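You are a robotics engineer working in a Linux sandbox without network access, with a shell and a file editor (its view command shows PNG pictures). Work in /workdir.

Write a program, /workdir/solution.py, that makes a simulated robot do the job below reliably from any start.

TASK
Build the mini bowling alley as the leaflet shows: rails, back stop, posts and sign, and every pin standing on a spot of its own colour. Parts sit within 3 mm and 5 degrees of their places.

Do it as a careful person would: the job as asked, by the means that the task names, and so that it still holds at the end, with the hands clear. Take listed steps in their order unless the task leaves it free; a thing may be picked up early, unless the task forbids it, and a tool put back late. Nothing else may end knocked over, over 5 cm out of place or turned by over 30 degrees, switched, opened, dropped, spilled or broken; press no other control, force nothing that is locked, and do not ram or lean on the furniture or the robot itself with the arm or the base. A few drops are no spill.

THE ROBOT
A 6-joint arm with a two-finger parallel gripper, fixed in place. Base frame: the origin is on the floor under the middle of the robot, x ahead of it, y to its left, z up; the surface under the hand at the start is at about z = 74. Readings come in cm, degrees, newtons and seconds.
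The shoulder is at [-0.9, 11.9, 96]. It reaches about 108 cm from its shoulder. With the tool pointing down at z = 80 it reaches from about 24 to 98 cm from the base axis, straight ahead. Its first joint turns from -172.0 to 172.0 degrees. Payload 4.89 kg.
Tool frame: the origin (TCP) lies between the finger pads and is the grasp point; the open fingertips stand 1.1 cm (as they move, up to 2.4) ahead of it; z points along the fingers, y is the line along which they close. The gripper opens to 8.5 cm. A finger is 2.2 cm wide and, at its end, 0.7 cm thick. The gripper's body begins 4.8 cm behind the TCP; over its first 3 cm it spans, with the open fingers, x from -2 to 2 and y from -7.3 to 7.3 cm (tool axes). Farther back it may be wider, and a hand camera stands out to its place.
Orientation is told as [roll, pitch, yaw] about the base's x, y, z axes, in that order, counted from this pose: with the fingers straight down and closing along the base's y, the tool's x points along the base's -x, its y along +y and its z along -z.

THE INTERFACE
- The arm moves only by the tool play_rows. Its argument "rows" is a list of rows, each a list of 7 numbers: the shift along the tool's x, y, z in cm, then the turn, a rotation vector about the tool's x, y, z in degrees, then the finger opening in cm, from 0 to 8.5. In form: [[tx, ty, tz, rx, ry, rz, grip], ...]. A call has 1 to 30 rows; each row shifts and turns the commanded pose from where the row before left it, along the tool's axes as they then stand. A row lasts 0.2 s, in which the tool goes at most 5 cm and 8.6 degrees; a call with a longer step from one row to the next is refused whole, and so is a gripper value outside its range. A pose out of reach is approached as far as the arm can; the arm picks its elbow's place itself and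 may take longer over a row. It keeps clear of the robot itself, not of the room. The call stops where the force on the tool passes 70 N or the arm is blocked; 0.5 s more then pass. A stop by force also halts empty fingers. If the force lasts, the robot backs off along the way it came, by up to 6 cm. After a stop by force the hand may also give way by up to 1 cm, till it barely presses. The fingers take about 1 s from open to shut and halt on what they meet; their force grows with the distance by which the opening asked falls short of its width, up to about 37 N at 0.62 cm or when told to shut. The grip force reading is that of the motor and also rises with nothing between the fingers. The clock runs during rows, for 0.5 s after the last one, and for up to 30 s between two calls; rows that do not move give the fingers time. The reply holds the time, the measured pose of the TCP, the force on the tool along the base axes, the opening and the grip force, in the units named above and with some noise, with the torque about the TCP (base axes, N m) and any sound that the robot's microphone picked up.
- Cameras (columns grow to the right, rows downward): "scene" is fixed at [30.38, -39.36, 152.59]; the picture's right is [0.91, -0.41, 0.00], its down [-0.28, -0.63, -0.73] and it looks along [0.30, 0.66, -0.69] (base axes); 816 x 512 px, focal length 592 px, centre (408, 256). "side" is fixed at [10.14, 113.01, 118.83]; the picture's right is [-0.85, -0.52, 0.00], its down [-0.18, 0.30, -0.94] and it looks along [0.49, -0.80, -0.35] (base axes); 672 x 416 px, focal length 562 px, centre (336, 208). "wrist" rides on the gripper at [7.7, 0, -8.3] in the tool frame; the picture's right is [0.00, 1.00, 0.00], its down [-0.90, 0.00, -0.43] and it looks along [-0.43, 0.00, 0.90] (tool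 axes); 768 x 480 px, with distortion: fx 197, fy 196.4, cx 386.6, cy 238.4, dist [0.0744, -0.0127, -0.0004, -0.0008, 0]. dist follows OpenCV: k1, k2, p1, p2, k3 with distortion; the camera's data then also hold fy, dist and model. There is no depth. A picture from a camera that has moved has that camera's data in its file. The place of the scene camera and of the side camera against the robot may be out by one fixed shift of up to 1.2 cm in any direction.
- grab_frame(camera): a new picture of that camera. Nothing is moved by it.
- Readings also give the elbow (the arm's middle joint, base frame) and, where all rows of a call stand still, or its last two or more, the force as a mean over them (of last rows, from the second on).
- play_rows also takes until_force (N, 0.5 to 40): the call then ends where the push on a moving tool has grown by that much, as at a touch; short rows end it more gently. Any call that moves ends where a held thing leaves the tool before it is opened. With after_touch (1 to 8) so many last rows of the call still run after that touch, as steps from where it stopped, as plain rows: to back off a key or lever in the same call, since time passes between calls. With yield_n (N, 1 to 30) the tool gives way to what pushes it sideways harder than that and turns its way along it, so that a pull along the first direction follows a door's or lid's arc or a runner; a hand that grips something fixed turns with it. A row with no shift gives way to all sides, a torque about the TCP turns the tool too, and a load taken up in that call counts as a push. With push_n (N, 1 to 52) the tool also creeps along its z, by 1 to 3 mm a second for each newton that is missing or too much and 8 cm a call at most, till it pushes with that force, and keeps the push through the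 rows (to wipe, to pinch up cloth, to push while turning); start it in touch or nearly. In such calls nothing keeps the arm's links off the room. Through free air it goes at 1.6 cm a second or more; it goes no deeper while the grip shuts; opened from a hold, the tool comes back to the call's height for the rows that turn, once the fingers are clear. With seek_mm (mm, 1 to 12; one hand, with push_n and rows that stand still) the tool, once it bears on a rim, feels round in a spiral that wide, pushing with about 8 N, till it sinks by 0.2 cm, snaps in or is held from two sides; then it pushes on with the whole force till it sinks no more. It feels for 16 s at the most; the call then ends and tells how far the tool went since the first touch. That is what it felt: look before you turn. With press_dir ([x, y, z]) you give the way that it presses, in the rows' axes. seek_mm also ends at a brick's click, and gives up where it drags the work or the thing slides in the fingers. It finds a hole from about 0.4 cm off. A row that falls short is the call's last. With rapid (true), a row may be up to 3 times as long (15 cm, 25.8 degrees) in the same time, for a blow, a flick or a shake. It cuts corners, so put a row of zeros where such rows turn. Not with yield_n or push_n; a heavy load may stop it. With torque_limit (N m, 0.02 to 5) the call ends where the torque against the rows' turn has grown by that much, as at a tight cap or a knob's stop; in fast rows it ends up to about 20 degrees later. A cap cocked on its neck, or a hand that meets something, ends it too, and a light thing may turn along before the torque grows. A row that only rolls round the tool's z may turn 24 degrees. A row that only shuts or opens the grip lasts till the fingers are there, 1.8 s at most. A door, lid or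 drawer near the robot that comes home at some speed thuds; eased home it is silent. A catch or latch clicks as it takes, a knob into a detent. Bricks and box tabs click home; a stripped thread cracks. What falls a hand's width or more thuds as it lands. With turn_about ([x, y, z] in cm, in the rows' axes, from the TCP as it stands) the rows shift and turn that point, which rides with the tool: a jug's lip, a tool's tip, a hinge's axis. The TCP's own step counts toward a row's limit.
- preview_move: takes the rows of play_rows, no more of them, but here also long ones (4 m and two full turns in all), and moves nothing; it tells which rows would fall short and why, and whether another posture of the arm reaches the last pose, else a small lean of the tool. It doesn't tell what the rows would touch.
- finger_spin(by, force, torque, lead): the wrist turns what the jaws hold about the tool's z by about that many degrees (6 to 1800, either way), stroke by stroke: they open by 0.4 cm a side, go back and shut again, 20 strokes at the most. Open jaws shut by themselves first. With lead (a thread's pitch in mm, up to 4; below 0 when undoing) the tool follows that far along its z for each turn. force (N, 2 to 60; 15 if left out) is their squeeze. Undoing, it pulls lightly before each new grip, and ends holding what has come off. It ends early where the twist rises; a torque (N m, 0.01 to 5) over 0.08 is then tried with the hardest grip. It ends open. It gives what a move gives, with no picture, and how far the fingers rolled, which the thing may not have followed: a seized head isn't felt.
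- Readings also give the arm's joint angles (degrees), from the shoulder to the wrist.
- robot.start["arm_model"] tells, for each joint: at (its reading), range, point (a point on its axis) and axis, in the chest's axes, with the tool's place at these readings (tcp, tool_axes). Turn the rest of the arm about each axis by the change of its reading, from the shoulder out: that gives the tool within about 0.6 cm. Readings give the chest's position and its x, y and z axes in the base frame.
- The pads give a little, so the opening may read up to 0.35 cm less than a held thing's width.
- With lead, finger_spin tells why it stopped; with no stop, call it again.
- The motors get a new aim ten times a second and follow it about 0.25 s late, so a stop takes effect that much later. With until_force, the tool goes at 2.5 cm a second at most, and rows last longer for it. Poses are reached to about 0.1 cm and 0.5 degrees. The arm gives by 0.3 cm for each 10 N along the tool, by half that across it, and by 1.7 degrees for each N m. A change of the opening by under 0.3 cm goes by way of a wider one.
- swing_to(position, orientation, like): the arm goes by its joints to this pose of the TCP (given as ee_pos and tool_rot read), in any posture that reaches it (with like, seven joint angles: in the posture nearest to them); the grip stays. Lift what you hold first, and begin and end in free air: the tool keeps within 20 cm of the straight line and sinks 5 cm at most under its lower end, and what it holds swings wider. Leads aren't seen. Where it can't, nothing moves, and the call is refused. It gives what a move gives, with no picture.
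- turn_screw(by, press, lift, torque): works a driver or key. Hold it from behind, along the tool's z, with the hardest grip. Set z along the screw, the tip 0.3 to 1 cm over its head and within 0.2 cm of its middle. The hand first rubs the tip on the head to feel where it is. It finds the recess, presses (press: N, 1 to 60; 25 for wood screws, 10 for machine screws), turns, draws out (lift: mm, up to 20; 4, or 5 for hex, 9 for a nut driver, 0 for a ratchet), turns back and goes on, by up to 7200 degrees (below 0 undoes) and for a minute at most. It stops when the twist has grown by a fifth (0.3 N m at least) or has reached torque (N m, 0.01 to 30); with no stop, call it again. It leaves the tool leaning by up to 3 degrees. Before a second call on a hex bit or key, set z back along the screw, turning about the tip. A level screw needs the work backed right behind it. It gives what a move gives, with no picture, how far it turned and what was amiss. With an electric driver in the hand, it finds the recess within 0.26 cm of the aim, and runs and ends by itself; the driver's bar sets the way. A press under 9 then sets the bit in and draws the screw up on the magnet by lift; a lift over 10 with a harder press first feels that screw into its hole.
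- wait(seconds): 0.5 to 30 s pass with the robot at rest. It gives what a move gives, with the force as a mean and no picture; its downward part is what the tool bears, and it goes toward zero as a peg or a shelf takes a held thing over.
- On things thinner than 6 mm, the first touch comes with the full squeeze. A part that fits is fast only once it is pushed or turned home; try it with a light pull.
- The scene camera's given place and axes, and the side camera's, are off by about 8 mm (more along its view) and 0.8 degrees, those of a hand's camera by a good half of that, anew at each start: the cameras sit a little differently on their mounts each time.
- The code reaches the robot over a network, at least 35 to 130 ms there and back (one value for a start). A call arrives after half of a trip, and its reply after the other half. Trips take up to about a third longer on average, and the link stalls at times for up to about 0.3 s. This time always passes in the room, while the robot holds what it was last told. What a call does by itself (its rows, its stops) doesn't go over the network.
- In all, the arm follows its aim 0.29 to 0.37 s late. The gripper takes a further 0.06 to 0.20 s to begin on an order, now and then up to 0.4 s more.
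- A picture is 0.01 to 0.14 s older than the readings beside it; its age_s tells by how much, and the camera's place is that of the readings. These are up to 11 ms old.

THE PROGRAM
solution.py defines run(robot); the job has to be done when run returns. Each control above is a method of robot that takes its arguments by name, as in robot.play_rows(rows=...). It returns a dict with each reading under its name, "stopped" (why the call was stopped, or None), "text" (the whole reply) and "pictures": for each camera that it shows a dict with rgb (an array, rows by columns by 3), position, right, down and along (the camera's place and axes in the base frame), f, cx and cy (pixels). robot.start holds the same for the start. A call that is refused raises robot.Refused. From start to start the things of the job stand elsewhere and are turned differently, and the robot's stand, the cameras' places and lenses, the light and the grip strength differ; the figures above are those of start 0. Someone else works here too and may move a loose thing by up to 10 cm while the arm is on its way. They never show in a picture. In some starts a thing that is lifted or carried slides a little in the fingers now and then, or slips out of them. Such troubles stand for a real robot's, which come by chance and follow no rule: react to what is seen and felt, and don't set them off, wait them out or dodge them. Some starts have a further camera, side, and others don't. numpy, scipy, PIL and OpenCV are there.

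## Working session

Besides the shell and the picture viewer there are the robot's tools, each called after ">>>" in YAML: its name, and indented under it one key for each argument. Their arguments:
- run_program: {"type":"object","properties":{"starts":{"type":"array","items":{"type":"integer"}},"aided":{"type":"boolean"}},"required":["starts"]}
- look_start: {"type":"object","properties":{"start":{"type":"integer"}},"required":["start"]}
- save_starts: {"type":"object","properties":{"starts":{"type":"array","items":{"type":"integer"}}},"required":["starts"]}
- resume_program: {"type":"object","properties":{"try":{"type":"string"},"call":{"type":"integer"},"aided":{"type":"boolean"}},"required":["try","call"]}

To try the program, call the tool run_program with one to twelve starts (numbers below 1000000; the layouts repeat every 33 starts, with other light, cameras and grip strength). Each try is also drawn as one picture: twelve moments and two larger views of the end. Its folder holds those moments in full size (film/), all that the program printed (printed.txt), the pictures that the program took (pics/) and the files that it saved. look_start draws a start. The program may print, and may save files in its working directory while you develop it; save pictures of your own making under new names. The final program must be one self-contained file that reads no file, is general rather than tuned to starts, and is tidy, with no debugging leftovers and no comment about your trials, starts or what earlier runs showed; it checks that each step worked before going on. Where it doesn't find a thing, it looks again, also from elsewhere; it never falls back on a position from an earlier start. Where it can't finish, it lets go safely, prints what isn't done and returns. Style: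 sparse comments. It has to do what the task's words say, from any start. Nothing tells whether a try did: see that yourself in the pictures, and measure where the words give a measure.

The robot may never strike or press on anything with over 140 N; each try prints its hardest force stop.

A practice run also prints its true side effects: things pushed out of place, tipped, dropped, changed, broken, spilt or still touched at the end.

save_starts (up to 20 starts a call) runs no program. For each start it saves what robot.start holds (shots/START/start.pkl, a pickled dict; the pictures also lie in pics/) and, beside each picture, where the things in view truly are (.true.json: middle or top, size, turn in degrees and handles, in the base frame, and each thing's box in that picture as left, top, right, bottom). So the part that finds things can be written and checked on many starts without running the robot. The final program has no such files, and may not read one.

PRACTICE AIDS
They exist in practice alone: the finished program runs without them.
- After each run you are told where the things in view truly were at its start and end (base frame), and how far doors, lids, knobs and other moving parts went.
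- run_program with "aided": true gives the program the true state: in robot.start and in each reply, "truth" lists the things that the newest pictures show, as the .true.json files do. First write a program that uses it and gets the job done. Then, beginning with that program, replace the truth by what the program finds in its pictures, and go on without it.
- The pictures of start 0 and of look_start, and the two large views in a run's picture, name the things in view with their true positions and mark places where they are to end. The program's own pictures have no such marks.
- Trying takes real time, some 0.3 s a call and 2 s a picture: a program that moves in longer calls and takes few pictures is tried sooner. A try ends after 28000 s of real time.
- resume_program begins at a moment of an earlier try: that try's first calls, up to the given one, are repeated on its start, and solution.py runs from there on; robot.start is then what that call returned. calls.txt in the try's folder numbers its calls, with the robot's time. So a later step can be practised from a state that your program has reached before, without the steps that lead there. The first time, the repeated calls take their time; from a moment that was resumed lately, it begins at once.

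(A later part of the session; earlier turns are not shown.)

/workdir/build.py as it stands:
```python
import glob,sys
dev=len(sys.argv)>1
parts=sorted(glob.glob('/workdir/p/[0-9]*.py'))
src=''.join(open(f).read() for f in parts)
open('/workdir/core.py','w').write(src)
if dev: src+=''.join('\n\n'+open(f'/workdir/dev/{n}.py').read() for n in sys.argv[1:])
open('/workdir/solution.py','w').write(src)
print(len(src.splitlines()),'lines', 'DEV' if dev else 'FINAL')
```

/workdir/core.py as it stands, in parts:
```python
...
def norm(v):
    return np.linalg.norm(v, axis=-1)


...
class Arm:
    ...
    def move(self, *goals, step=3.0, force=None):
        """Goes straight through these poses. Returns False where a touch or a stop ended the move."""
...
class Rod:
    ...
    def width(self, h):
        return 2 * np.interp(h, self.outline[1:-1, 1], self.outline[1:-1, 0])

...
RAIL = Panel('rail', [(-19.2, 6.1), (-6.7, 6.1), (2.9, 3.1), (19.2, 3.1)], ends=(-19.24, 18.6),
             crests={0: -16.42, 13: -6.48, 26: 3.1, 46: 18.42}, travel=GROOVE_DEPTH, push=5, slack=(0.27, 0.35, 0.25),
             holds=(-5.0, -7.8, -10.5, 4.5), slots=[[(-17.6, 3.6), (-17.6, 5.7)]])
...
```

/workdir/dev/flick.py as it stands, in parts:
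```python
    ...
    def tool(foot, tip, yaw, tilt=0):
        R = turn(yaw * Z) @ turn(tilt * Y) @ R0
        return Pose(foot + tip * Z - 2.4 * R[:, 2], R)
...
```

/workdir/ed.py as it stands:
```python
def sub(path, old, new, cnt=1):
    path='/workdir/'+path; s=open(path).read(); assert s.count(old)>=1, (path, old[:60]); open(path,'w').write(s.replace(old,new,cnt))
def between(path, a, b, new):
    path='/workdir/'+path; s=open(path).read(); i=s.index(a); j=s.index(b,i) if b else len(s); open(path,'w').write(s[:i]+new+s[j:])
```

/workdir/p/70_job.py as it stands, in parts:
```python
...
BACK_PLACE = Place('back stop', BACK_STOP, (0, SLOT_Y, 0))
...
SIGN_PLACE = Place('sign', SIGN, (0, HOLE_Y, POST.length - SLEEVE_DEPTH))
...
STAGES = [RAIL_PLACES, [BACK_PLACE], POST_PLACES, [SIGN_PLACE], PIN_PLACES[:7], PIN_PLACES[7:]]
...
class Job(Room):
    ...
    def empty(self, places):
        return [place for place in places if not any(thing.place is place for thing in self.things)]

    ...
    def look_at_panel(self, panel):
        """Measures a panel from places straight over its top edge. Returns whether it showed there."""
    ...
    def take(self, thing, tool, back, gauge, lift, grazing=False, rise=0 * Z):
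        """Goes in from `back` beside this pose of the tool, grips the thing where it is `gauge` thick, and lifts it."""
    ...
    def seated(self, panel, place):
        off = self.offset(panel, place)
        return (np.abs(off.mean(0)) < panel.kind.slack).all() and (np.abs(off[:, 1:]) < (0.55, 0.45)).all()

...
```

```bash
cd /workdir && cat > e24.py <<'EOF'
from ed import sub as S, between as B
f='p/70_job.py'
S(f,'''        """Takes as not done whatever has left its place. The back stop tells of the rails, and the sign of the posts."""
        for panel in [thing for thing in self.things if thing.place in (BACK_PLACE, SIGN_PLACE)]:
            pose = panel.pose
            if not self.look_at_panel(panel):
                panel.pose = pose
            elif not self.seated(panel, panel.place):
                panel.place = None
''','''        """Takes as not done whatever two looks show to have left its place. The sign tells of the posts under it."""
        for panel in [thing for thing in self.things if thing.place and not isinstance(thing.kind, Rod)]:
            pose = panel.pose
            if all(self.look_at_panel(panel) and not self.seated(panel, panel.place) for _ in range(2)):
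                panel.place = None
            else:
                panel.pose = pose
''')
S(f,'''        setbacks, upset = 0, False
        if stage is STAGES[4]''','''        setbacks, upset = 0, False
        if kind is RAIL and not self.empty([BACK_PLACE]):
            return  # the back stop locks the rails in
        if stage is STAGES[4]''')
EOF
python e24.py && grep -n "Trouble\|Stopped\|pin:" runs/051_start190/printed.txt | head; grep -n "met something" runs/05*/trace.txt | head; cat dev/trace.py | head -70
```

```text
1:[c276] pin: a move was stopped: stopped in row 16: the held thing left the tool; the commanded pose is now the measured one
2:[c394] pin: the hand met something on its way in
runs/051_start190/trace.txt:72:[532 c394 p137] >> pin: the hand met something on its way in
import sys as _sys, functools as _ft, traceback as _tb
T0 = _time.time(); CALLS = [0]; NOW = [0]; TRUTH = [None]; JOB = []
_print = print
def say(*a):
    with open('trace.txt', 'a') as f: _print('[%d c%d p%d]' % (_time.time() - T0, CALLS[0], len(LOG)), *a, file=f)
def print(*a): _sys.exc_info()[0] not in (None, Trouble, Abort) and say(_tb.format_exc()); say('>>', *a); _print('[c%d]' % CALLS[0], *a)
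def verdict(j, robot):
    T = {}
    for cam in ('scene', 'wrist'):
        for t in robot.grab_frame(camera=cam).get('truth') or []: T[t['name'], tuple(t['centre'])] = t
    if not T: return
    out = []
    for p in [p for st in STAGES for p in st]:
        key = {'post': 'post', 'rail': 'rail', 'back stop': 'back', 'sign': 'sign'}.get(p.kind.name, p.kind.name.split()[0])
        mid = p.pose.at({'post': 6.7, 'rail': 3.0, 'back': 4.1, 'sign': 2.75}.get(key, 4.2) * Z)
        c = [(norm(j.lane.local(t['centre']) - mid), t['tilt']) for t in T.values() if key in t['name']]
        out.append('%s%.2f%s' % (key[0], min(c)[0], '/%d' % min(c)[1] if min(c)[1] > 1 else '') if c else key[0] + '?')
    print('errors', ' '.join(out))
class Abort(BaseException): pass
LIMIT = [1300, 10]
class _Count:
    def __init__(s, r): s.r = r; s.start = r.start; s.Refused = r.Refused
    def __getattr__(s, n):
        f = getattr(s.r, n)
        def g(**k):
            if CALLS[0] > LIMIT[0]: raise Abort('call limit')
            CALLS[0] += 1; rep = f(**k); TRUTH[0] = rep.get('truth') or TRUTH[0]; return rep
        return g
def true_of(kind, pose):
    if not TRUTH[0]: return ''
    mid = pose.at(kind.length / 2 * Z) if isinstance(kind, Rod) else pose.at(kind.top_line[:, 1].max() / 2 * Z)
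    key = {'post': 'post', 'rail': 'rail', 'back stop': 'back', 'sign': 'sign'}.get(kind.name, kind.name.split()[0])
    c = [t for t in TRUTH[0] if key in t['name']]
    if not c: return 'not in truth'
    t = min(c, key=lambda t: norm(mid - t['centre']))
    yaw = '' if isinstance(kind, Rod) else ' dyaw %.1f' % ((bearing(pose.x) - t['yaw'] + 90) % 180 - 90)
    return 'e%s t%.1f/%s%s' % ((mid - t['centre']) @ JOB[0].lane.R, angle_between(pose.z, Z), t['tilt'], yaw)
def _wrap(cls, name, after=None, before=None):
    f = getattr(cls, name)
    @_ft.wraps(f)
    def g(self, *a, **k):
        old = TAG[0]; TAG[0] = name
        pre = before(self, *a, **k) if before else None
        try: r = f(self, *a, **k)
        finally: TAG[0] = old
        if after: after(self, r, pre, *a, **k)
        return r
    setattr(cls, name, g)
def _loc(j, p): return j.lane.local(p)
def _gr(j): return j.grip
def _note(**k): LOG[-1].update(k)
def _P(p): return (p.p, p.R)
def _load(j, r, g0):
    d = g0 @ j.grip.inverse()
    _note(kind=j.held.kind.name, pose=_P(j.arm.pose @ g0.inverse()), pivot=g0.at(PAD), first=j.first_sight[0].index, first_pose=_P(j.first_sight[1]))
    say('load', j.held.kind.name, 'None' if g0 is j.grip else 'd %s %s' % (d.p, rotvec_of(d.R)), 'at', _loc(j, r.p), true_of(j.held.kind, r))
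_wrap(Job, 'look_at_load', _load, _gr)
_wrap(Job, 'look_at_panel', lambda j, r, pre, t: say('panel', t.kind.name, r, _loc(j, t.pose.p), 'yaw %.1f' % (bearing(t.pose.x) - bearing(j.lane.x)), true_of(t.kind, t.pose)))
_locate = Panel.locate
def _ploc(k, views, pose): LOG[views[-1].index].update(kind=k.name, pose=_P(pose), views=[v.index for v in views]); return _locate(k, views, pose)
Panel.locate = _ploc
_wrap(Job, 'take', None, lambda j, t, way, back, gauge, lift, **k: (_note(kind=t.kind.name, pose=_P(t.pose)) if isinstance(t.kind, Rod) else 0, say("take", t.kind.name, _loc(j, t.pose.p), 'tilt %.0f/%.0f' % (angle_between(way.z, -t.pose.z), angle_between(way.z, -Z)), 's %.1f' % t.pose.local(way.p)[0], 'open %.1f' % j.arm.grip, true_of(t.kind, t.pose))))
_wrap(Job, 'lower', lambda j, r, pre, *a, **k: say('lower short %.2f' % r, 'F', j.arm.force @ j.lane.R, (j.arm.stopped or '')[:12]))
_wrap(Arm, 'feel_for_gap', lambda a, r, p0, *x: say('seek', (a.pose.p - p0.p) @ JOB[0].lane.R, a.stopped), lambda a, *x: a.pose)
_wrap(Job, 'take_stock', lambda j, r, pre, v, **k: say('stock', ' '.join(t.kind.name[:2] + ('' if t.upright else 'L') + ('*' if t.place else '') for t in j.things)))
_wrap(Job, 'look_at_pins', lambda j, r, pre, v: say('pins', ' '.join('%s%s%s(%.2f,%.2f)' % (t.kind.name[0], '' if t.upright else 'L', '*' if t.place else '', *(_loc(j, t.pose.p) - (t.place.pose.p if t.place else 0))[:2]) for t in j.things if t.kind in PINS.values())))
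_wrap(Room, 'follow_lane', lambda j, r, l0, v: l0 is not j.lane and say('lane moved', l0.local(j.lane.p), '%.2f' % (bearing(j.lane.x) - bearing(l0.x))), lambda j, v: j.lane)
_wrap(Job, 'look_at_post', lambda j, r, pre, t: say('post', true_of(t.kind, t.pose)))
_wrap(Job, 'sweep'); _wrap(Job, 'take_rod'); _wrap(Job, 'set_pin'); _wrap(Job, 'find_lane', lambda j, r, pre: say('lane', j.lane.p, '%.2f' % bearing(j.lane.x)))
def _lg(j):
```

```bash
cd /workdir && sed -n 60,82p runs/051_start190/trace.txt | cut -c1-220; grep -n "MAT_SPAN\|^MAT\|^TABLE" p/*.py; grep -n "def floor" -A8 p/40_parts.py p/50_find.py; grep -n "def hand_balls" -A22 p/*.py
```

```text
[452 c336 p121] take green pin [-1.75 25.5  -1.43] tilt 0/0 s 0.0 open 3.6 e[0.06 0.04 0.05] t0.0/0
[462 c343 p123] load green pin d [0. 0. 0.] [ 0. -0.  0.] at [-4.67 -8.93 10.04] e[0.02 0.1  0.02] t0.2/0
[466 c346 p123] lower short -0.00 F [-0.1  0.2  0.1] stopped in r
[478 c357 p128] pins b*(0.04,0.06) b*(0.09,-0.06) b*(-0.00,-0.10) b*(-0.05,-0.06) g(14.46,42.04) gL(21.38,31.56) y(0.43,35.46) y(6.06,40.95) r(3.12,26.99) g(-4.39,-9.15)
[481 c359 p129] take green pin [-4.36 -9.12  0.  ] tilt 0/0 s 0.0 open 3.6 e[0.02 0.02 0.08] t0.0/0
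[488 c366 p131] load green pin d [ 0. -0.  0.] [0. 0. 0.] at [-4.77 -9.17  9.9 ] e[0.02 0.07 0.08] t0.1/1
[492 c369 p131] lower short 0.00 F [-0.7 -0.4  0.9] stopped in r
[501 c374 p133] take green pin [14.46 42.05 -1.43] tilt 30/30 s -0.6 open 3.6 e[0.03 0.03 0.05] t0.0/0
[511 c381 p135] load green pin None at [-0.19 -8.99 10.08] e[-0.02  0.04  0.06] t0.2/0
[515 c384 p135] lower short -0.01 F [ 0.3  0.3 -0.4] stopped in r
[528 c390 p137] take green pin [21.35 31.58 -0.85] tilt 115/25 s -1.4 open 4.7 e[-0.02 -0.01 -0.03] t90.3/90
[530 c392 p137] touch left [-0.07  0.05 -0.37] F [0.  0.7 0.3] Ftool [ 0.1  -0.7  -0.29] tool z [ 0.42 -0.02 -0.91] x [ 0.91 -0.04  0.42] at [22.18 31.49  0.91] stopped in row 20: the force on the tool changed by as much
[532 c394 p137] >> pin: the hand met something on its way in
[532 c394 p137] let_go
[547 c406 p141] pins b*(0.04,0.06) b*(0.09,-0.06) b*(-0.00,-0.10) b*(-0.05,-0.06) g*(-0.05,0.04) gL(21.39,31.56) y(0.43,35.46) y(6.03,40.95) r(3.12,26.99) g*(0.09,0.03)
[555 c409 p142] take green pin [21.35 31.56 -0.89] tilt 115/25 s 1.4 open 4.7 e[-0.02 -0.02 -0.06] t90.0/90
[565 c416 p144] load green pin None at [ 0.17  6.81 11.36] e[-0.01  0.01 -0.21] t90.1/90
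[569 c419 p144] lower short -0.25 F [0.3 0.2 0.7] stopped in r
[571 c421 p144] lower short -0.26 F [-0.  -0.8  1.1] stopped in r
[574 c423 p144] lower short -0.25 F [-0.7 -0.5  0.9] stopped in r
[576 c425 p144] lower short -0.27 F [ 0.6 -0.2  0.5] stopped in r
[578 c427 p144] lower short -0.24 F [1.3 0.6 0.9] 
[580 c429 p144] lower short 1.26 F [-0.6 -0.4  1.2] stopped in r
p/10_base.py:16:TABLE, MAT = 74.0, 74.9
p/30_lane.py:14:MAT_SPAN = -11.8, 21.0, 43.0
p/50_find.py:6:TABLE_PATCH, LANE_PATCH = (84, 132), (64, 96)
p/60_room.py:27:        return MAT if MAT_SPAN[0] < x < MAT_SPAN[1] and abs(y) < MAT_SPAN[2] else TABLE
p/50_find.py:30:    def floor(self):
p/50_find.py-31-        return self.pose.p[2] if self.upright else self.pose.at([2 * Z, self.kind.holds[0] * Z])[:, 2].min() - self.kind.radius
p/50_find.py-32-
p/50_find.py-33-    def touches(self, other):
p/50_find.py-34-        if norm(self.pose.p - other.pose.p) > 30:
p/50_find.py-35-            return False
p/50_find.py-36-        balls = self.balls
p/50_find.py-37-        return min((solid.distance(balls[:, :3]) - balls[:, 3]).min() for solid in other.kind.solids(other.pose)) < 0.3
p/50_find.py-38-
p/20_arm.py:14:def hand_balls(opening):
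p/20_arm.py-15-    """The hand as balls (x, y, z, radius) in the tool's frame; the fingers come first."""
p/20_arm.py-16-    half, tip = opening / 2, fingertip(opening)
p/20_arm.py-17-    balls = []
p/20_arm.py-18-    for side in (-1, 1):
p/20_arm.py-19-        balls += [(x, side * (half + 0.35), tip - 0.35, 0.35) for x in (-0.75, 0, 0.75)]
p/20_arm.py-20-        balls += [(x, side * (half + 0.55), tip - z, 0.55) for x in (-0.6, 0.6) for z in (1.1, 1.9, 2.7, 3.5)]
p/20_arm.py-21-    for side in (-1, 1):
p/20_arm.py-22-        balls += [(x, side * (half + 1.9), tip - z, 1.15) for x in (-0.6, 0.6) for z in (4.6, 5.9)]
p/20_arm.py-23-        balls += [(x, side * y, z, 1.5) for x in (-0.5, 0.5) for y in (2.6, 4.8 + half / 4) for z in (-6.0, -7.8)]
p/20_arm.py-24-    balls += [(0, y, -6.8, 2.0) for y in (-1.5, 1.5)]
p/20_arm.py-25-    balls += [(0, 0, z, 4.2) for z in (-11, -14, -17, -20)]
p/20_arm.py-26-    balls += [(x, y, -8.6, 1.9) for x in (5.2, 7.8) for y in (-1.2, 1.2)]
p/20_arm.py-27-    balls += [(-4.3, y, -8.4, 1.8) for y in (-1, 1)]
p/20_arm.py-28-    return np.array(balls, float)
p/20_arm.py-29-
p/20_arm.py-30-
p/20_arm.py-31-class Kinematics:
p/20_arm.py-32-    """Closed-form reach of the six-joint arm, with its sizes taken from the arm's model."""
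p/20_arm.py-33-
p/20_arm.py-34-    def __init__(self, start):
p/20_arm.py-35-        model = start['arm_model']
p/20_arm.py-36-        chest = Pose(start['chest position'], np.array(start['chest axes']).T)
```

```bash
cd /workdir && cat > e25.py <<'EOF'
from ed import sub as S, between as B
f='p/70_job.py'
S(f,'''        reached = self.arm.move(tool, step=0.5, force=6)
        if grazing''','''        reached = self.arm.move(tool, step=0.5, force=6) or norm(self.arm.pose.p - tool.p) < slack
        if grazing''')
S(f,"gauge, lift, grazing=False, rise=0 * Z):","gauge, lift, slack=0, grazing=False, rise=0 * Z):")
S(f,"self.take(rod, tool, back, rod.kind.width(pick.hold), lift)","self.take(rod, tool, back, rod.kind.width(pick.hold), lift, slack=0 if rod.upright else rod.kind.radius / 3)")
EOF
python e25.py && cat dev/drop.py dev/shift.py && python build.py log trace
```

```text
import random as _rnd
DROP = {'post': [0, 1], 'pin': [0, 3, 6, 8]}
_SEEN = {}; _LEFT = [None]; LIMIT[:] = [1400, 14]
_take0 = Job.take
def _take(j, thing, tool, back, gauge, lift, **k):
    key = 'pin' if thing.kind in PINS.values() else thing.kind.name
    n = len([t for t in j.things if t.place and (t.kind in PINS.values() if key == 'pin' else t.kind is thing.kind)])
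    _LEFT[0] = None
    if lift and n in DROP.get(key, []) and (key, n) not in _SEEN:
        _SEEN[key, n] = 1; _LEFT[0] = _rnd.Random(int(j.lane.p[0] * 1e4) + len(_SEEN)).randint(3, 22)
    _take0(j, thing, tool, back, gauge, lift, **k)
Job.take = _take
_play0 = Arm.play
def _play(a, rows, **o):
    j = JOB[0]
    if _LEFT[0] is None or not j.held or a.grip > 0: return _play0(a, rows, **o)
    if len(rows) <= _LEFT[0] and not o:
        _LEFT[0] -= len(rows); return _play0(a, rows, **o)
    k = 0 if o else _LEFT[0]; _LEFT[0] = None
    rows = [[*map(float, r), 0.0 if i < k - 1 else j.gauge + 1.2] for i, r in enumerate(([] if o else list(rows[:k + 2])) + [np.zeros(6)] * 2)]
    a.read(a.robot.play_rows(rows=rows)); say('DROP', j.held.kind.name, j.lane.local(a.pose.p))
    _play0(a, np.zeros((1, 6))); a.stopped = 'test drop'
Arm.play = _play
_ts = Job.take_stock
def _ts2(j, v, **k):
    _ts(j, v, **k)
    say('loose', [(t.kind.name[:2], j.lane.local(t.middle).round(1).tolist(), true_of(t.kind, t.pose)) for t in j.things if not t.place and not t.upright], 'racks', len(j.racks))
Job.take_stock = _ts2
LIMIT[:] = [1300, 12]
_fl = Job.find_lane
def _fl2(j):
    _fl(j)
    rng = np.random.default_rng(int(j.lane.p[0] * 1e4))
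    pins = [t for t in j.things if t.kind in PINS.values()]
    for t in [pins[0], pins[5], pins[8]] + j.loose(SIGN):
        d = heading(rng.uniform(0, 360)) * rng.uniform(2, 9); t.pose = t.pose.moved(d); say('SHIFT', t.kind.name, d)
    d = heading(rng.uniform(0, 360)) * rng.uniform(2, 6); j.lane = j.lane.moved(d) @ Pose(R=turn(rng.uniform(-6, 6) * Z)); say('SHIFT lane', d)
Job.find_lane = _fl2
2329 lines DEV
```

>>> run_program:
  starts: [322,209,211]
  aided: true

```text
start 322: the program ran to its end; ended at 705 s after 409 calls; force stops 0; side effects: none; picture: runs/053_start322/film.png
truly, at the start (base frame, cm): side rail middle [81.8, 21.0, 78.2], turned -90.0 degrees; side rail middle [86.0, 21.0, 78.2], turned -90.0 degrees; back stop middle [75.0, -5.5, 79.3], turned 0.0 degrees; dowel post middle [70.0, -17.5, 81.6], turned -90.0 degrees; dowel post middle [76.0, -17.5, 81.6], turned -90.0 degrees; strike sign middle [65.8, -12.6, 77.6], turned 1.0 degrees; red bottle pin middle [70.4, 47.8, 79.1], turned 10.0 degrees; yellow bottle pin middle [73.3, 61.8, 79.1], turned -107.0 degrees; yellow bottle pin middle [67.7, 56.3, 79.1], turned -91.0 degrees; green bottle pin middle [66.4, 62.9, 79.1], turned -48.0 degrees; green bottle pin middle [92.9, 52.3, 75.5], turned 88.0 degrees; green bottle pin middle [81.7, 62.9, 79.1], turned -177.0 degrees; blue bottle pin middle [58.3, 47.7, 79.1], turned -143.0 degrees; blue bottle pin middle [72.0, 54.3, 79.1], turned -90.0 degrees; blue bottle pin middle [65.3, 71.6, 78.2], turned -25.0 degrees; blue bottle pin middle [51.7, 57.8, 75.5], turned 90.0 degrees
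truly, at the end (base frame, cm): side rail middle [57.4, 21.8, 78.4], turned -90.0 degrees; side rail middle [77.0, 21.8, 78.4], turned -90.0 degrees; back stop middle [67.2, 4.2, 80.4], turned 0.0 degrees; dowel post middle [74.2, 1.0, 83.0], turned -90.0 degrees; dowel post middle [60.1, 1.1, 83.0], turned -90.0 degrees; strike sign middle [67.2, 1.0, 88.5], turned 0.0 degrees; red bottle pin middle [67.2, 19.8, 80.5], turned 70.0 degrees; yellow bottle pin middle [69.5, 15.9, 80.5], turned -167.0 degrees; yellow bottle pin middle [65.0, 15.9, 80.5], turned -62.0 degrees; green bottle pin middle [62.6, 11.9, 80.5], turned -18.0 degrees; green bottle pin middle [71.8, 12.0, 80.5], turned -5.0 degrees; green bottle pin middle [67.1, 12.1, 80.5], turned 62.0 degrees; blue bottle pin middle [60.5, 8.1, 80.5], turned -127.0 degrees; blue bottle pin middle [69.4, 8.1, 80.5], turned -165.0 degrees; blue bottle pin middle [65.0, 8.2, 80.5], turned 95.0 degrees; blue bottle pin middle [73.9, 8.1, 80.5], turned 85.0 degrees
[c407] The bowling alley is built.
[c407] errors r0.07 r0.09 b0.06 p0.12 p0.04 s0.04 b0.09 b0.12 b0.03 b0.03 g0.14 g0.11 g0.13 y0.08 y0.08 r0.03

start 209: the program ran to its end; ended at 635 s after 394 calls; force stops 0; side effects: none; picture: runs/053_start209/film.png
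truly, at the start (base frame, cm): side rail middle [55.0, -60.7, 78.2], turned -135.0 degrees; side rail middle [58.0, -63.6, 78.2], turned -135.0 degrees; back stop middle [31.5, -74.6, 79.3], turned -45.0 degrees; dowel post middle [19.4, -79.5, 81.6], turned -135.0 degrees; dowel post middle [23.7, -83.8, 81.6], turned -135.0 degrees; strike sign middle [14.2, -71.5, 77.6], turned 5.0 degrees; red bottle pin middle [62.6, -4.2, 78.2], turned 57.0 degrees; yellow bottle pin middle [89.7, -56.0, 78.2], turned 111.0 degrees; yellow bottle pin middle [64.9, -25.0, 79.1], turned 36.0 degrees; green bottle pin middle [78.4, -16.1, 78.2], turned 74.0 degrees; green bottle pin middle [77.7, -39.8, 79.1], turned 132.0 degrees; green bottle pin middle [84.6, -32.3, 79.1], turned -34.0 degrees; blue bottle pin middle [68.4, -15.8, 79.1], turned -148.0 degrees; blue bottle pin middle [74.9, -23.0, 79.1], turned -78.0 degrees; blue bottle pin middle [62.4, -17.5, 79.1], turned -130.0 degrees; blue bottle pin middle [86.9, -26.5, 78.2], turned 85.0 degrees
truly, at the end (base frame, cm): side rail middle [38.1, -42.3, 78.4], turned -137.0 degrees; side rail middle [51.7, -56.4, 78.4], turned -136.0 degrees; back stop middle [32.1, -61.4, 80.4], turned -46.0 degrees; dowel post middle [34.6, -68.8, 83.0], turned -136.0 degrees; dowel post middle [25.0, -58.7, 83.0], turned -31.0 degrees; strike sign middle [29.8, -63.7, 88.5], turned -47.0 degrees; red bottle pin middle [43.3, -50.8, 80.5], turned 85.0 degrees; yellow bottle pin middle [42.0, -55.1, 80.5], turned 5.0 degrees; yellow bottle pin middle [38.9, -51.8, 80.5], turned 5.0 degrees; green bottle pin middle [40.8, -59.4, 80.5], turned 72.0 degrees; green bottle pin middle [34.6, -52.8, 80.5], turned 160.0 degrees; green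 bottle pin middle [37.7, -56.2, 80.5], turned 10.0 degrees; blue bottle pin middle [36.4, -60.5, 80.5], turned -149.0 degrees; blue bottle pin middle [30.3, -54.0, 80.5], turned -65.0 degrees; blue bottle pin middle [33.3, -57.2, 80.5], turned -132.0 degrees; blue bottle pin middle [39.6, -63.8, 80.5], turned 9.0 degrees
[c392] The bowling alley is built.
[c392] errors r0.11 r0.24 b0.12 p0.08 p0.04 s0.08 b0.07 b0.07 b0.07 b0.08 g0.11 g0.06 g0.05 y0.12 y0.11 r0.09

start 211: the program ran to its end; ended at 694 s after 410 calls; force stops 0; side effects: none; picture: runs/053_start211/film.png
truly, at the start (base frame, cm): side rail middle [47.9, -67.7, 78.2], turned -135.0 degrees; side rail middle [50.9, -70.7, 78.2], turned -135.0 degrees; back stop middle [24.4, -81.7, 79.3], turned -45.0 degrees; dowel post middle [12.4, -86.6, 81.6], turned -135.0 degrees; dowel post middle [16.6, -90.9, 81.6], turned -135.0 degrees; strike sign middle [9.0, -77.9, 77.6], turned -46.0 degrees; red bottle pin middle [56.7, -13.0, 78.2], turned -170.0 degrees; yellow bottle pin middle [54.9, -29.4, 79.1], turned -144.0 degrees; yellow bottle pin middle [57.6, -22.6, 79.1], turned -30.0 degrees; green bottle pin middle [73.1, -24.6, 75.5], turned 131.0 degrees; green bottle pin middle [81.6, -50.8, 78.2], turned -59.0 degrees; green bottle pin middle [75.0, -47.1, 79.1], turned 20.0 degrees; blue bottle pin middle [57.6, -37.3, 79.1], turned -173.0 degrees; blue bottle pin middle [48.8, -32.2, 79.1], turned -180.0 degrees; blue bottle pin middle [63.6, -27.0, 79.1], turned 125.0 degrees; blue bottle pin middle [86.9, -33.3, 78.2], turned -40.0 degrees
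truly, at the end (base frame, cm): side rail middle [31.2, -49.8, 78.4], turned -135.0 degrees; side rail middle [45.0, -63.7, 78.4], turned -135.0 degrees; back stop middle [25.7, -69.2, 80.4], turned -45.0 degrees; dowel post middle [18.5, -66.7, 83.0], turned 15.0 degrees; dowel post middle [28.4, -76.5, 83.0], turned -135.0 degrees; strike sign middle [23.4, -71.6, 88.5], turned -45.0 degrees; red bottle pin middle [36.7, -58.2, 80.5], turned -140.0 degrees; yellow bottle pin middle [35.5, -62.6, 80.5], turned -174.0 degrees; yellow bottle pin middle [32.3, -59.5, 80.5], turned 30.0 degrees; green bottle pin middle [34.3, -67.0, 80.5], turned 158.0 degrees; green bottle pin middle [31.2, -63.7, 80.5], turned -14.0 degrees; green bottle pin middle [28.0, -60.6, 80.5], turned 49.0 degrees; blue bottle pin middle [23.5, -61.8, 80.5], turned -156.0 degrees; blue bottle pin middle [33.2, -71.4, 80.5], turned 90.0 degrees; blue bottle pin middle [29.9, -68.1, 80.5], turned 139.0 degrees; blue bottle pin middle [26.8, -65.1, 80.5], turned -39.0 degrees
[c408] The bowling alley is built.
[c408] errors r0.20 r0.14 b0.08 p0.12 p0.08 s0.06 b0.16 b0.17 b0.12 b0.11 g0.05 g0.09 g0.09 y0.10 y0.05 r0.07
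```

```bash
cd /workdir && sed -n 1,40p runs/053_start209/trace.txt | cut -c1-190
```

```text
[63 c61 p30] stock bl bl bl bl gr gr gr ye ye re ra ra ba si po po
[63 c61 p30] lane [ 44.81 -50.5   76.33] -44.97
[70 c65 p32] panel rail True [14.48  0.06 -1.09] yaw 90.1 e[0.07 0.06 0.09] t0.2/0 dyaw 0.1
[70 c65 p32] take rail [14.48  0.06 -1.09] tilt 0/0 s -5.0 open 2.0 e[0.07 0.06 0.09] t0.2/0 dyaw 0.1
[78 c72 p34] load rail d [ 0.01 -0.    0.02] [ 0.   -0.15 -0.  ] at [-9.88  0.79  3.73] e[-0.04 -0.    0.01] t0.2/0 dyaw -0.0
[81 c75 p34] lower short -0.01 F [-0.   -0.14  0.5 ] stopped in r
[82 c76 p35] load rail d [-0.  0.  0.] [-0. -0.  0.] at [-9.78  0.79 -0.88] e[-0.03  0.06  0.1 ] t0.4/0 dyaw 0.1
[88 c83 p37] panel rail True [-9.72  0.86 -0.84] yaw 90.0 e[0.05 0.01 0.14] t0.0/0 dyaw 0.0
[93 c87 p39] panel rail True [18.7   0.   -1.14] yaw 90.0 e[ 0.11 -0.06  0.04] t0.1/0 dyaw 0.0
[93 c87 p39] take rail [18.7   0.   -1.14] tilt 0/0 s -5.0 open 2.0 e[ 0.11 -0.06  0.04] t0.1/0 dyaw 0.0
[101 c95 p41] load rail d [ 0.01 -0.    0.02] [-0.   -0.15  0.  ] at [9.78 0.84 3.67] e[0.03 0.01 0.05] t0.1/0 dyaw -0.1
[103 c98 p41] lower short 0.35 F [-0.14 -0.85  0.4 ] stopped in r
[104 c99 p42] load rail d [-0.02 -0.   -0.03] [0.   0.23 0.  ] at [ 9.83  0.67 -0.64] e[ 0.01 -0.05 -0.06] t0.9/1 dyaw 0.0
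[117 c100 p42] seek [-0.9  -0.12 -0.42] None
[118 c101 p43] lane moved [-0.84 -0.01  0.  ] -1.50
[118 c101 p43] load rail d [ 0.06 -0.    0.14] [-0.   -0.75 -0.  ] at [ 9.8   0.92 -0.88] e[-0.05 -0.06  0.1 ] t0.5/0 dyaw 0.1
[124 c108 p45] panel rail True [ 9.96  0.95 -0.91] yaw 90.1 e[ 0.09 -0.01  0.07] t0.1/0 dyaw -0.3
[128 c112 p47] panel back stop True [  9.16 -26.31  -1.09] yaw 1.5 e[ 0.01 -0.09  0.04] t0.0/0 dyaw 0.1
[128 c112 p47] take back stop [  9.16 -26.31  -1.09] tilt 0/0 s -0.0 open 2.0 e[ 0.01 -0.09  0.04] t0.0/0 dyaw 0.1
[135 c119 p49] lane moved [ 0.07 -0.01  0.  ] 0.05
[135 c119 p49] load back stop d [-0. -0.  0.] [ 0. -0. -0.] at [  0.11 -16.8    9.14] e[ 0.06  0.02 -0.03] t0.1/0 dyaw -0.4
[141 c123 p49] lower short 0.01 F [-2.71  1.06 10.4 ] 
[142 c124 p50] load back stop d [-0. -0.  0.] [ 0. -0. -0.] at [ -0.07 -16.68   0.01] e[0.01 0.   0.04] t0.1/0 dyaw -0.4
[148 c131 p52] panel back stop True [ -0.07 -16.73  -0.05] yaw 0.1 e[ 0.03 -0.05 -0.02] t0.2/0 dyaw -0.3
[153 c137 p55] post e[ 0.   -0.01 -0.08] t0.1/0
[158 c143 p58] post e[ 0.05  0.02 -0.08] t0.2/0
[160 c145 p59] take post [ 10.37 -38.22  -1.56] tilt 0/0 s 0.0 open 2.8 e[ 0.   -0.01 -0.08] t0.1/0
[167 c152 p61] load post d [-0.2  -0.01 -0.  ] [ 0.06  0.93 -0.  ] at [ -7.17 -20.33   7.98] e[-0.   -0.06 -0.14] t0.8/0
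[170 c154 p61] lower short -0.53 F [1.12 0.59 0.7 ] 
[173 c156 p61] lower short -0.22 F [-0.03  1.27 10.  ] 
[178 c161 p63] take post [  4.32 -38.36  -1.56] tilt 0/0 s 0.0 open 2.8 e[ 0.05  0.02 -0.08] t0.2/0
[185 c168 p65] load post d [-0.02 -0.    0.  ] [0.06 0.18 0.  ] at [  6.97 -19.96   8.09] e[-0.01  0.03 -0.13] t0.3/0
[188 c170 p65] lower short -0.66 F [0.12 0.71 1.  ] 
[191 c172 p65] lower short -0.16 F [-1.38  1.59  8.4 ] 
[197 c179 p68] panel sign True [ -5.07 -36.62  -1.39] yaw 51.7 e[ 0.04 -0.02  0.09] t0.1/0 dyaw 0.3
[197 c179 p68] take sign [ -5.07 -36.62  -1.39] tilt 0/0 s 0.0 open 2.0 e[ 0.04 -0.02  0.09] t0.1/0 dyaw 0.3
[205 c186 p70] load sign d [ 0.2  -0.    0.04] [-0.   -1.73  0.  ] at [  0.27 -19.88  17.09] e[ 0.12 -0.02  0.07] t1.8/0 dyaw -0.3
[210 c189 p70] lower short 0.24 F [-0.14 -0.14  1.1 ] stopped in r
[211 c190 p71] load sign d [ 0.02 -0.    0.05] [-0.   -0.38  0.  ] at [  0.17 -19.89   9.74] e[0.13 0.04 0.12] t0.9/1 dyaw -0.3
[216 c197 p73] panel sign True [ -0.02 -19.94   9.52] yaw 0.2 e[-0.01 -0.01  0.1 ] t0.2/0 dyaw -0.2
```

```bash
cd /workdir && ls runs/053_start209 runs/053_start209/film; grep -n "def feel_for_gap" -A14 p/20_arm.py; grep -h "seek" runs/0[45]*/trace.txt | cut -c1-100 | tail -30; ls runs/0[45]*/trace.txt | wc -l
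```

```text
runs/053_start209:
calls.txt
film
film.png
log.pkl
pics
printed.txt
solution.py
trace.txt

runs/053_start209/film:
00_0s.png
01_28s.png
02_59s.png
03_92s.png
04_117s.png
05_148s.png
06_214s.png
07_272s.png
08_344s.png
09_427s.png
10_588s.png
11_635s.png
133:    def feel_for_gap(self, push, width):
134-        self.play(np.zeros((5, 6)), push_n=push, seek_mm=width, press_dir=(-Z @ self.aim.R).tolist())
135-        self.aim, self.checks = self.pose, 0
136-
137-    def hand(self, opening):
138-        self.grip = opening
139-        self.play(np.zeros((1, 6)))
140-
141-    def picture(self):
142-        view = View(self.robot.grab_frame(camera='wrist')['pictures']['wrist'])
143-        view.tool, view.pose = self.pose, self.pose @ self.mount
144-        half, tip = self.opening / 2, fingertip(self.opening)
145-        for side in (-1, 1):
146-            finger = [(x, side * (half + y), z) for x in (-1.4, 1.4) for y in (-0.3, 1.4) for z in (tip + 0.3, -2)]
147-            links = [(1.6, side * (half + y), z) for y in (-0.5, 3.6) for z in (tip - 3.6, tip - 5)]
[265 c101 p42] seek [-0.16  0.06 -0.4 ] stopped in row 5: it sank and bears again, or is held from t
[260 c100 p42] seek [ 0.04 -0.01 -0.79] stopped in row 5: it sank and bears again, or is held from t
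[177 c77 p35] seek [-0.12  0.14 -0.45] stopped in row 5: it sank and bears again, or is held from tw
[197 c84 p37] seek [-0.1   0.02 -0.54] stopped in row 5: it sank and bears again, or is held from tw
[173 c77 p35] seek [-0.27 -0.03 -0.48] stopped in row 5: it sank and bears again, or is held from tw
[223 c103 p44] seek [-0.08  0.08 -0.72] stopped in row 5: it sank and bears again, or is held from t
[173 c77 p35] seek [-0.03 -0.08 -0.9 ] None
[232 c103 p43] seek [-0.1  0.1 -0.8] stopped in row 5: it sank and bears again, or is held from two 
[275 c125 p59] seek [-0.2   0.07 -0.47] stopped in row 5: it sank and bears again, or is held from t
[159 c77 p35] seek [-0.26  0.15 -0.43] stopped in row 5: it sank and bears again, or is held from tw
[148 c75 p34] seek [-0.01  0.08 -0.85] stopped in row 5: it sank and bears again, or is held from tw
[401 c195 p71] seek [ 0.03  0.16 -0.28] None
[419 c202 p73] seek [ 0.1  -0.1  -1.37] stopped in row 5: it sank and bears again, or is held from t
[442 c209 p75] seek [-0.28 -0.05 -0.78] stopped in row 5: it sank and bears again, or is held from t
[461 c216 p77] seek [ 0.13  0.02 -1.02] stopped in row 5: it sank and bears again, or is held from t
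[504 c223 p79] seek [ 0.19 -0.04 -0.07] None
[547 c230 p81] seek [ 0.12 -0.   -0.12] None
[206 c101 p42] seek [-0.9   0.2  -0.84] None
[162 c75 p34] seek [ 0.1   0.02 -0.49] stopped in row 5: it sank and bears again, or is held from tw
[162 c77 p35] seek [-0.41  0.11 -0.8 ] stopped in row 5: it sank and bears again, or is held from tw
[105 c75 p34] seek [-0.36 -0.2  -0.51] None
[139 c101 p43] seek [-0.13  0.28 -0.67] stopped in row 5: it sank and bears again, or is held from t
[99 c75 p34] seek [-0.27  0.11 -0.48] stopped in row 5: it sank and bears again, or is held from two
[130 c99 p42] seek [-0.16  0.05 -0.49] None
[127 c102 p42] seek [-0.22 -0.04 -0.52] None
[98 c78 p35] seek [-0.45  0.11 -0.84] stopped in row 5: it sank and bears again, or is held from two
[117 c100 p42] seek [-0.9  -0.12 -0.42] None
[91 c77 p35] seek [-0.4  -0.02 -0.41] stopped in row 5: it sank and bears again, or is held from two
[89 c75 p34] seek [-0.16  0.09 -0.55] stopped in row 5: it sank and bears again, or is held from two
[121 c101 p43] seek [-0.2   0.11 -0.38] stopped in row 5: it sank and bears again, or is held from t
30
```

View /workdir/runs/053_start209/film.png

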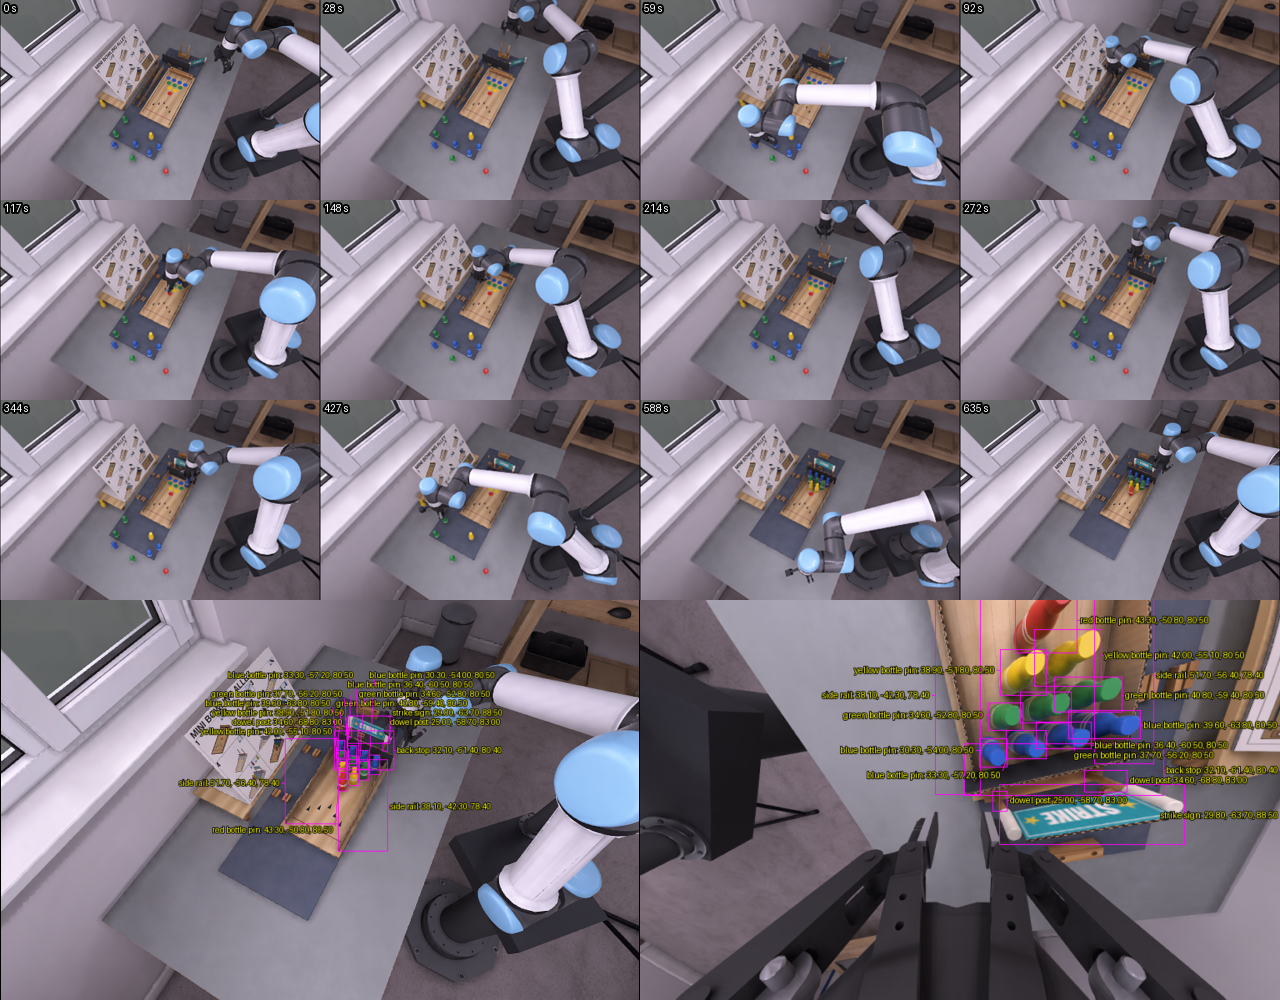

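>>> run_program:
  starts: [331,333,334]
  aided: true

```text
start 331: the program ran to its end; ended at 656 s after 422 calls; force stops 0; side effects: none; picture: runs/054_start331/film.png
truly, at the start (base frame, cm): side rail middle [71.8, 21.0, 78.2], turned -90.0 degrees; side rail middle [76.0, 21.0, 78.2], turned -90.0 degrees; back stop middle [65.0, -5.5, 79.3], turned 0.0 degrees; dowel post middle [60.0, -17.5, 81.6], turned -90.0 degrees; dowel post middle [66.0, -17.5, 81.6], turned -90.0 degrees; strike sign middle [53.3, -21.0, 77.6], turned -179.0 degrees; red bottle pin middle [54.7, 53.7, 79.1], turned -149.0 degrees; yellow bottle pin middle [75.5, 63.7, 79.1], turned 73.0 degrees; yellow bottle pin middle [55.8, 60.5, 79.1], turned -90.0 degrees; green bottle pin middle [64.4, 55.9, 79.1], turned -140.0 degrees; green bottle pin middle [49.0, 60.2, 79.1], turned 29.0 degrees; green bottle pin middle [68.8, 49.8, 79.1], turned -164.0 degrees; blue bottle pin middle [45.8, 71.2, 78.2], turned 170.0 degrees; blue bottle pin middle [66.8, 67.9, 78.2], turned -153.0 degrees; blue bottle pin middle [54.7, 46.6, 79.1], turned -35.0 degrees; blue bottle pin middle [48.1, 51.0, 79.1], turned 119.0 degrees
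truly, at the end (base frame, cm): side rail middle [47.5, 21.7, 78.4], turned -90.0 degrees; side rail middle [67.1, 21.7, 78.4], turned -90.0 degrees; back stop middle [57.4, 4.2, 80.4], turned 0.0 degrees; dowel post middle [50.4, 0.9, 83.0], turned -32.0 degrees; dowel post middle [64.3, 1.0, 83.0], turned -90.0 degrees; strike sign middle [57.3, 0.9, 88.5], turned -180.0 degrees; red bottle pin middle [57.3, 19.6, 80.5], turned -120.0 degrees; yellow bottle pin middle [59.6, 15.9, 80.5], turned 13.0 degrees; yellow bottle pin middle [55.1, 15.7, 80.5], turned -60.0 degrees; green bottle pin middle [52.8, 11.8, 80.5], turned -95.0 degrees; green bottle pin middle [61.9, 11.9, 80.5], turned 29.0 degrees; green bottle pin middle [57.3, 12.0, 80.5], turned 136.0 degrees; blue bottle pin middle [59.6, 8.0, 80.5], turned 65.0 degrees; blue bottle pin middle [55.1, 8.1, 80.5], turned -48.0 degrees; blue bottle pin middle [64.0, 8.0, 80.5], turned -110.0 degrees; blue bottle pin middle [50.7, 8.1, 80.5], turned 119.0 degrees
[c420] The bowling alley is built.
[c420] errors r0.06 r0.03 b0.08 p0.07 p0.06 s0.05 b0.15 b0.07 b0.07 b0.10 g0.14 g0.05 g0.11 y0.15 y0.07 r0.15

start 333: the program ran to its end; ended at 735 s after 435 calls; force stops 0; side effects: none; picture: runs/054_start333/film.png
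truly, at the start (base frame, cm): side rail middle [71.8, 16.0, 78.2], turned -90.0 degrees; side rail middle [76.0, 16.0, 78.2], turned -90.0 degrees; back stop middle [65.0, -10.5, 79.3], turned 0.0 degrees; dowel post middle [60.0, -22.5, 81.6], turned -90.0 degrees; dowel post middle [66.0, -22.5, 81.6], turned -90.0 degrees; strike sign middle [66.5, -16.5, 77.6], turned 0.0 degrees; red bottle pin middle [54.8, 48.3, 79.1], turned -75.0 degrees; yellow bottle pin middle [84.1, 51.6, 78.2], turned -72.0 degrees; yellow bottle pin middle [59.4, 41.2, 79.1], turned 175.0 degrees; green bottle pin middle [59.5, 62.7, 78.2], turned 98.0 degrees; green bottle pin middle [73.4, 65.2, 78.3], turned 166.0 degrees; green bottle pin middle [49.3, 51.9, 79.1], turned 10.0 degrees; blue bottle pin middle [51.5, 42.8, 79.1], turned -78.0 degrees; blue bottle pin middle [40.6, 43.4, 75.5], turned -95.0 degrees; blue bottle pin middle [73.6, 43.2, 79.1], turned 154.0 degrees; blue bottle pin middle [53.5, 58.8, 79.1], turned -66.0 degrees
truly, at the end (base frame, cm): side rail middle [47.6, 16.7, 78.4], turned -90.0 degrees; side rail middle [67.2, 16.8, 78.4], turned -90.0 degrees; back stop middle [57.3, -0.8, 80.4], turned 0.0 degrees; dowel post middle [64.4, -4.0, 83.0], turned -90.0 degrees; dowel post middle [50.4, -4.0, 83.0], turned -90.0 degrees; strike sign middle [57.4, -4.0, 88.5], turned 0.0 degrees; red bottle pin middle [57.3, 14.7, 80.5], turned -45.0 degrees; yellow bottle pin middle [59.6, 10.9, 80.5], turned -177.0 degrees; yellow bottle pin middle [55.2, 10.8, 80.5], turned 130.0 degrees; green bottle pin middle [52.9, 7.0, 80.5], turned 113.0 degrees; green bottle pin middle [61.9, 7.1, 80.5], turned -134.0 degrees; green bottle pin middle [57.6, 7.0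, 80.5], turned 25.0 degrees; blue bottle pin middle [59.6, 3.1, 80.5], turned 176.0 degrees; blue bottle pin middle [64.1, 3.1, 80.5], turned -96.0 degrees; blue bottle pin middle [55.1, 3.0, 80.5], turned 96.0 degrees; blue bottle pin middle [50.7, 3.0, 80.5], turned -67.0 degrees
[c433] The bowling alley is built.
[c433] errors r0.03 r0.10 b0.12 p0.05 p0.04 s0.05 b0.10 b0.11 b0.07 b0.07 g0.04 g0.20 g0.12 y0.10 y0.06 r0.13

start 334: the program ran to its end; ended at 692 s after 413 calls; force stops 0; side effects: none; picture: runs/054_start334/film.png
truly, at the start (base frame, cm): side rail middle [67.7, 47.9, 78.2], turned -45.0 degrees; side rail middle [70.7, 50.9, 78.2], turned -45.0 degrees; back stop middle [81.7, 24.4, 79.3], turned 45.0 degrees; dowel post middle [86.6, 12.4, 81.6], turned -45.0 degrees; dowel post middle [90.9, 16.6, 81.6], turned -45.0 degrees; strike sign middle [88.8, -1.6, 76.7], turned -150.0 degrees; red bottle pin middle [39.5, 61.9, 79.1], turned 56.0 degrees; yellow bottle pin middle [41.4, 67.8, 79.1], turned -17.0 degrees; yellow bottle pin middle [27.9, 51.7, 79.1], turned -94.0 degrees; green bottle pin middle [21.2, 70.0, 75.5], turned 43.0 degrees; green bottle pin middle [21.9, 60.2, 79.1], turned 170.0 degrees; green bottle pin middle [22.6, 72.8, 75.5], turned -137.0 degrees; blue bottle pin middle [11.2, 64.3, 78.2], turned 55.0 degrees; blue bottle pin middle [33.4, 59.7, 79.1], turned -34.0 degrees; blue bottle pin middle [57.9, 81.5, 78.2], turned -155.0 degrees; blue bottle pin middle [40.0, 78.8, 79.1], turned -38.0 degrees
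truly, at the end (base frame, cm): side rail middle [49.6, 30.8, 78.4], turned -47.0 degrees; side rail middle [63.9, 44.2, 78.4], turned -47.0 degrees; back stop middle [68.8, 24.7, 80.4], turned 43.0 degrees; dowel post middle [76.1, 27.2, 83.0], turned -47.0 degrees; dowel post middle [66.0, 17.6, 83.0], turned 133.0 degrees; strike sign middle [71.0, 22.5, 88.5], turned -137.0 degrees; red bottle pin middle [58.2, 36.1, 80.5], turned 100.0 degrees; yellow bottle pin middle [59.2, 31.7, 80.5], turned -5.0 degrees; yellow bottle pin middle [62.5, 34.8, 80.5], turned -141.0 degrees; green bottle pin middle [63.4, 30.4, 80.5], turned 117.0 degrees; green bottle pin middle [60.3, 27.3, 80.5], turned -164.0 degrees; green bottle pin middle [66.9, 33.5, 80.5], turned 104.0 degrees; blue bottle pin middle [71.0, 32.2, 80.5], turned 41.0 degrees; blue bottle pin middle [67.8, 29.0, 80.5], turned -21.0 degrees; blue bottle pin middle [64.5, 25.9, 80.5], turned 69.0 degrees; blue bottle pin middle [61.2, 22.9, 80.5], turned -55.0 degrees
[c411] The bowling alley is built.
[c411] errors r0.08 r0.05 b0.10 p0.07 p0.05 s0.08 b0.09 b0.17 b0.16 b0.07 g0.12 g0.08 g0.16 y0.06 y0.08 r0.09
```

```bash
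cd /workdir && sed -i "s/^DROP = .*/DROP = {'rail': [1], 'back stop': [0]}/" dev/drop.py && python build.py log trace drop; df -h /workdir | tail -1
```

```text
2359 lines DEV
/dev/vda        252G  5.0G   77G   7% /
```

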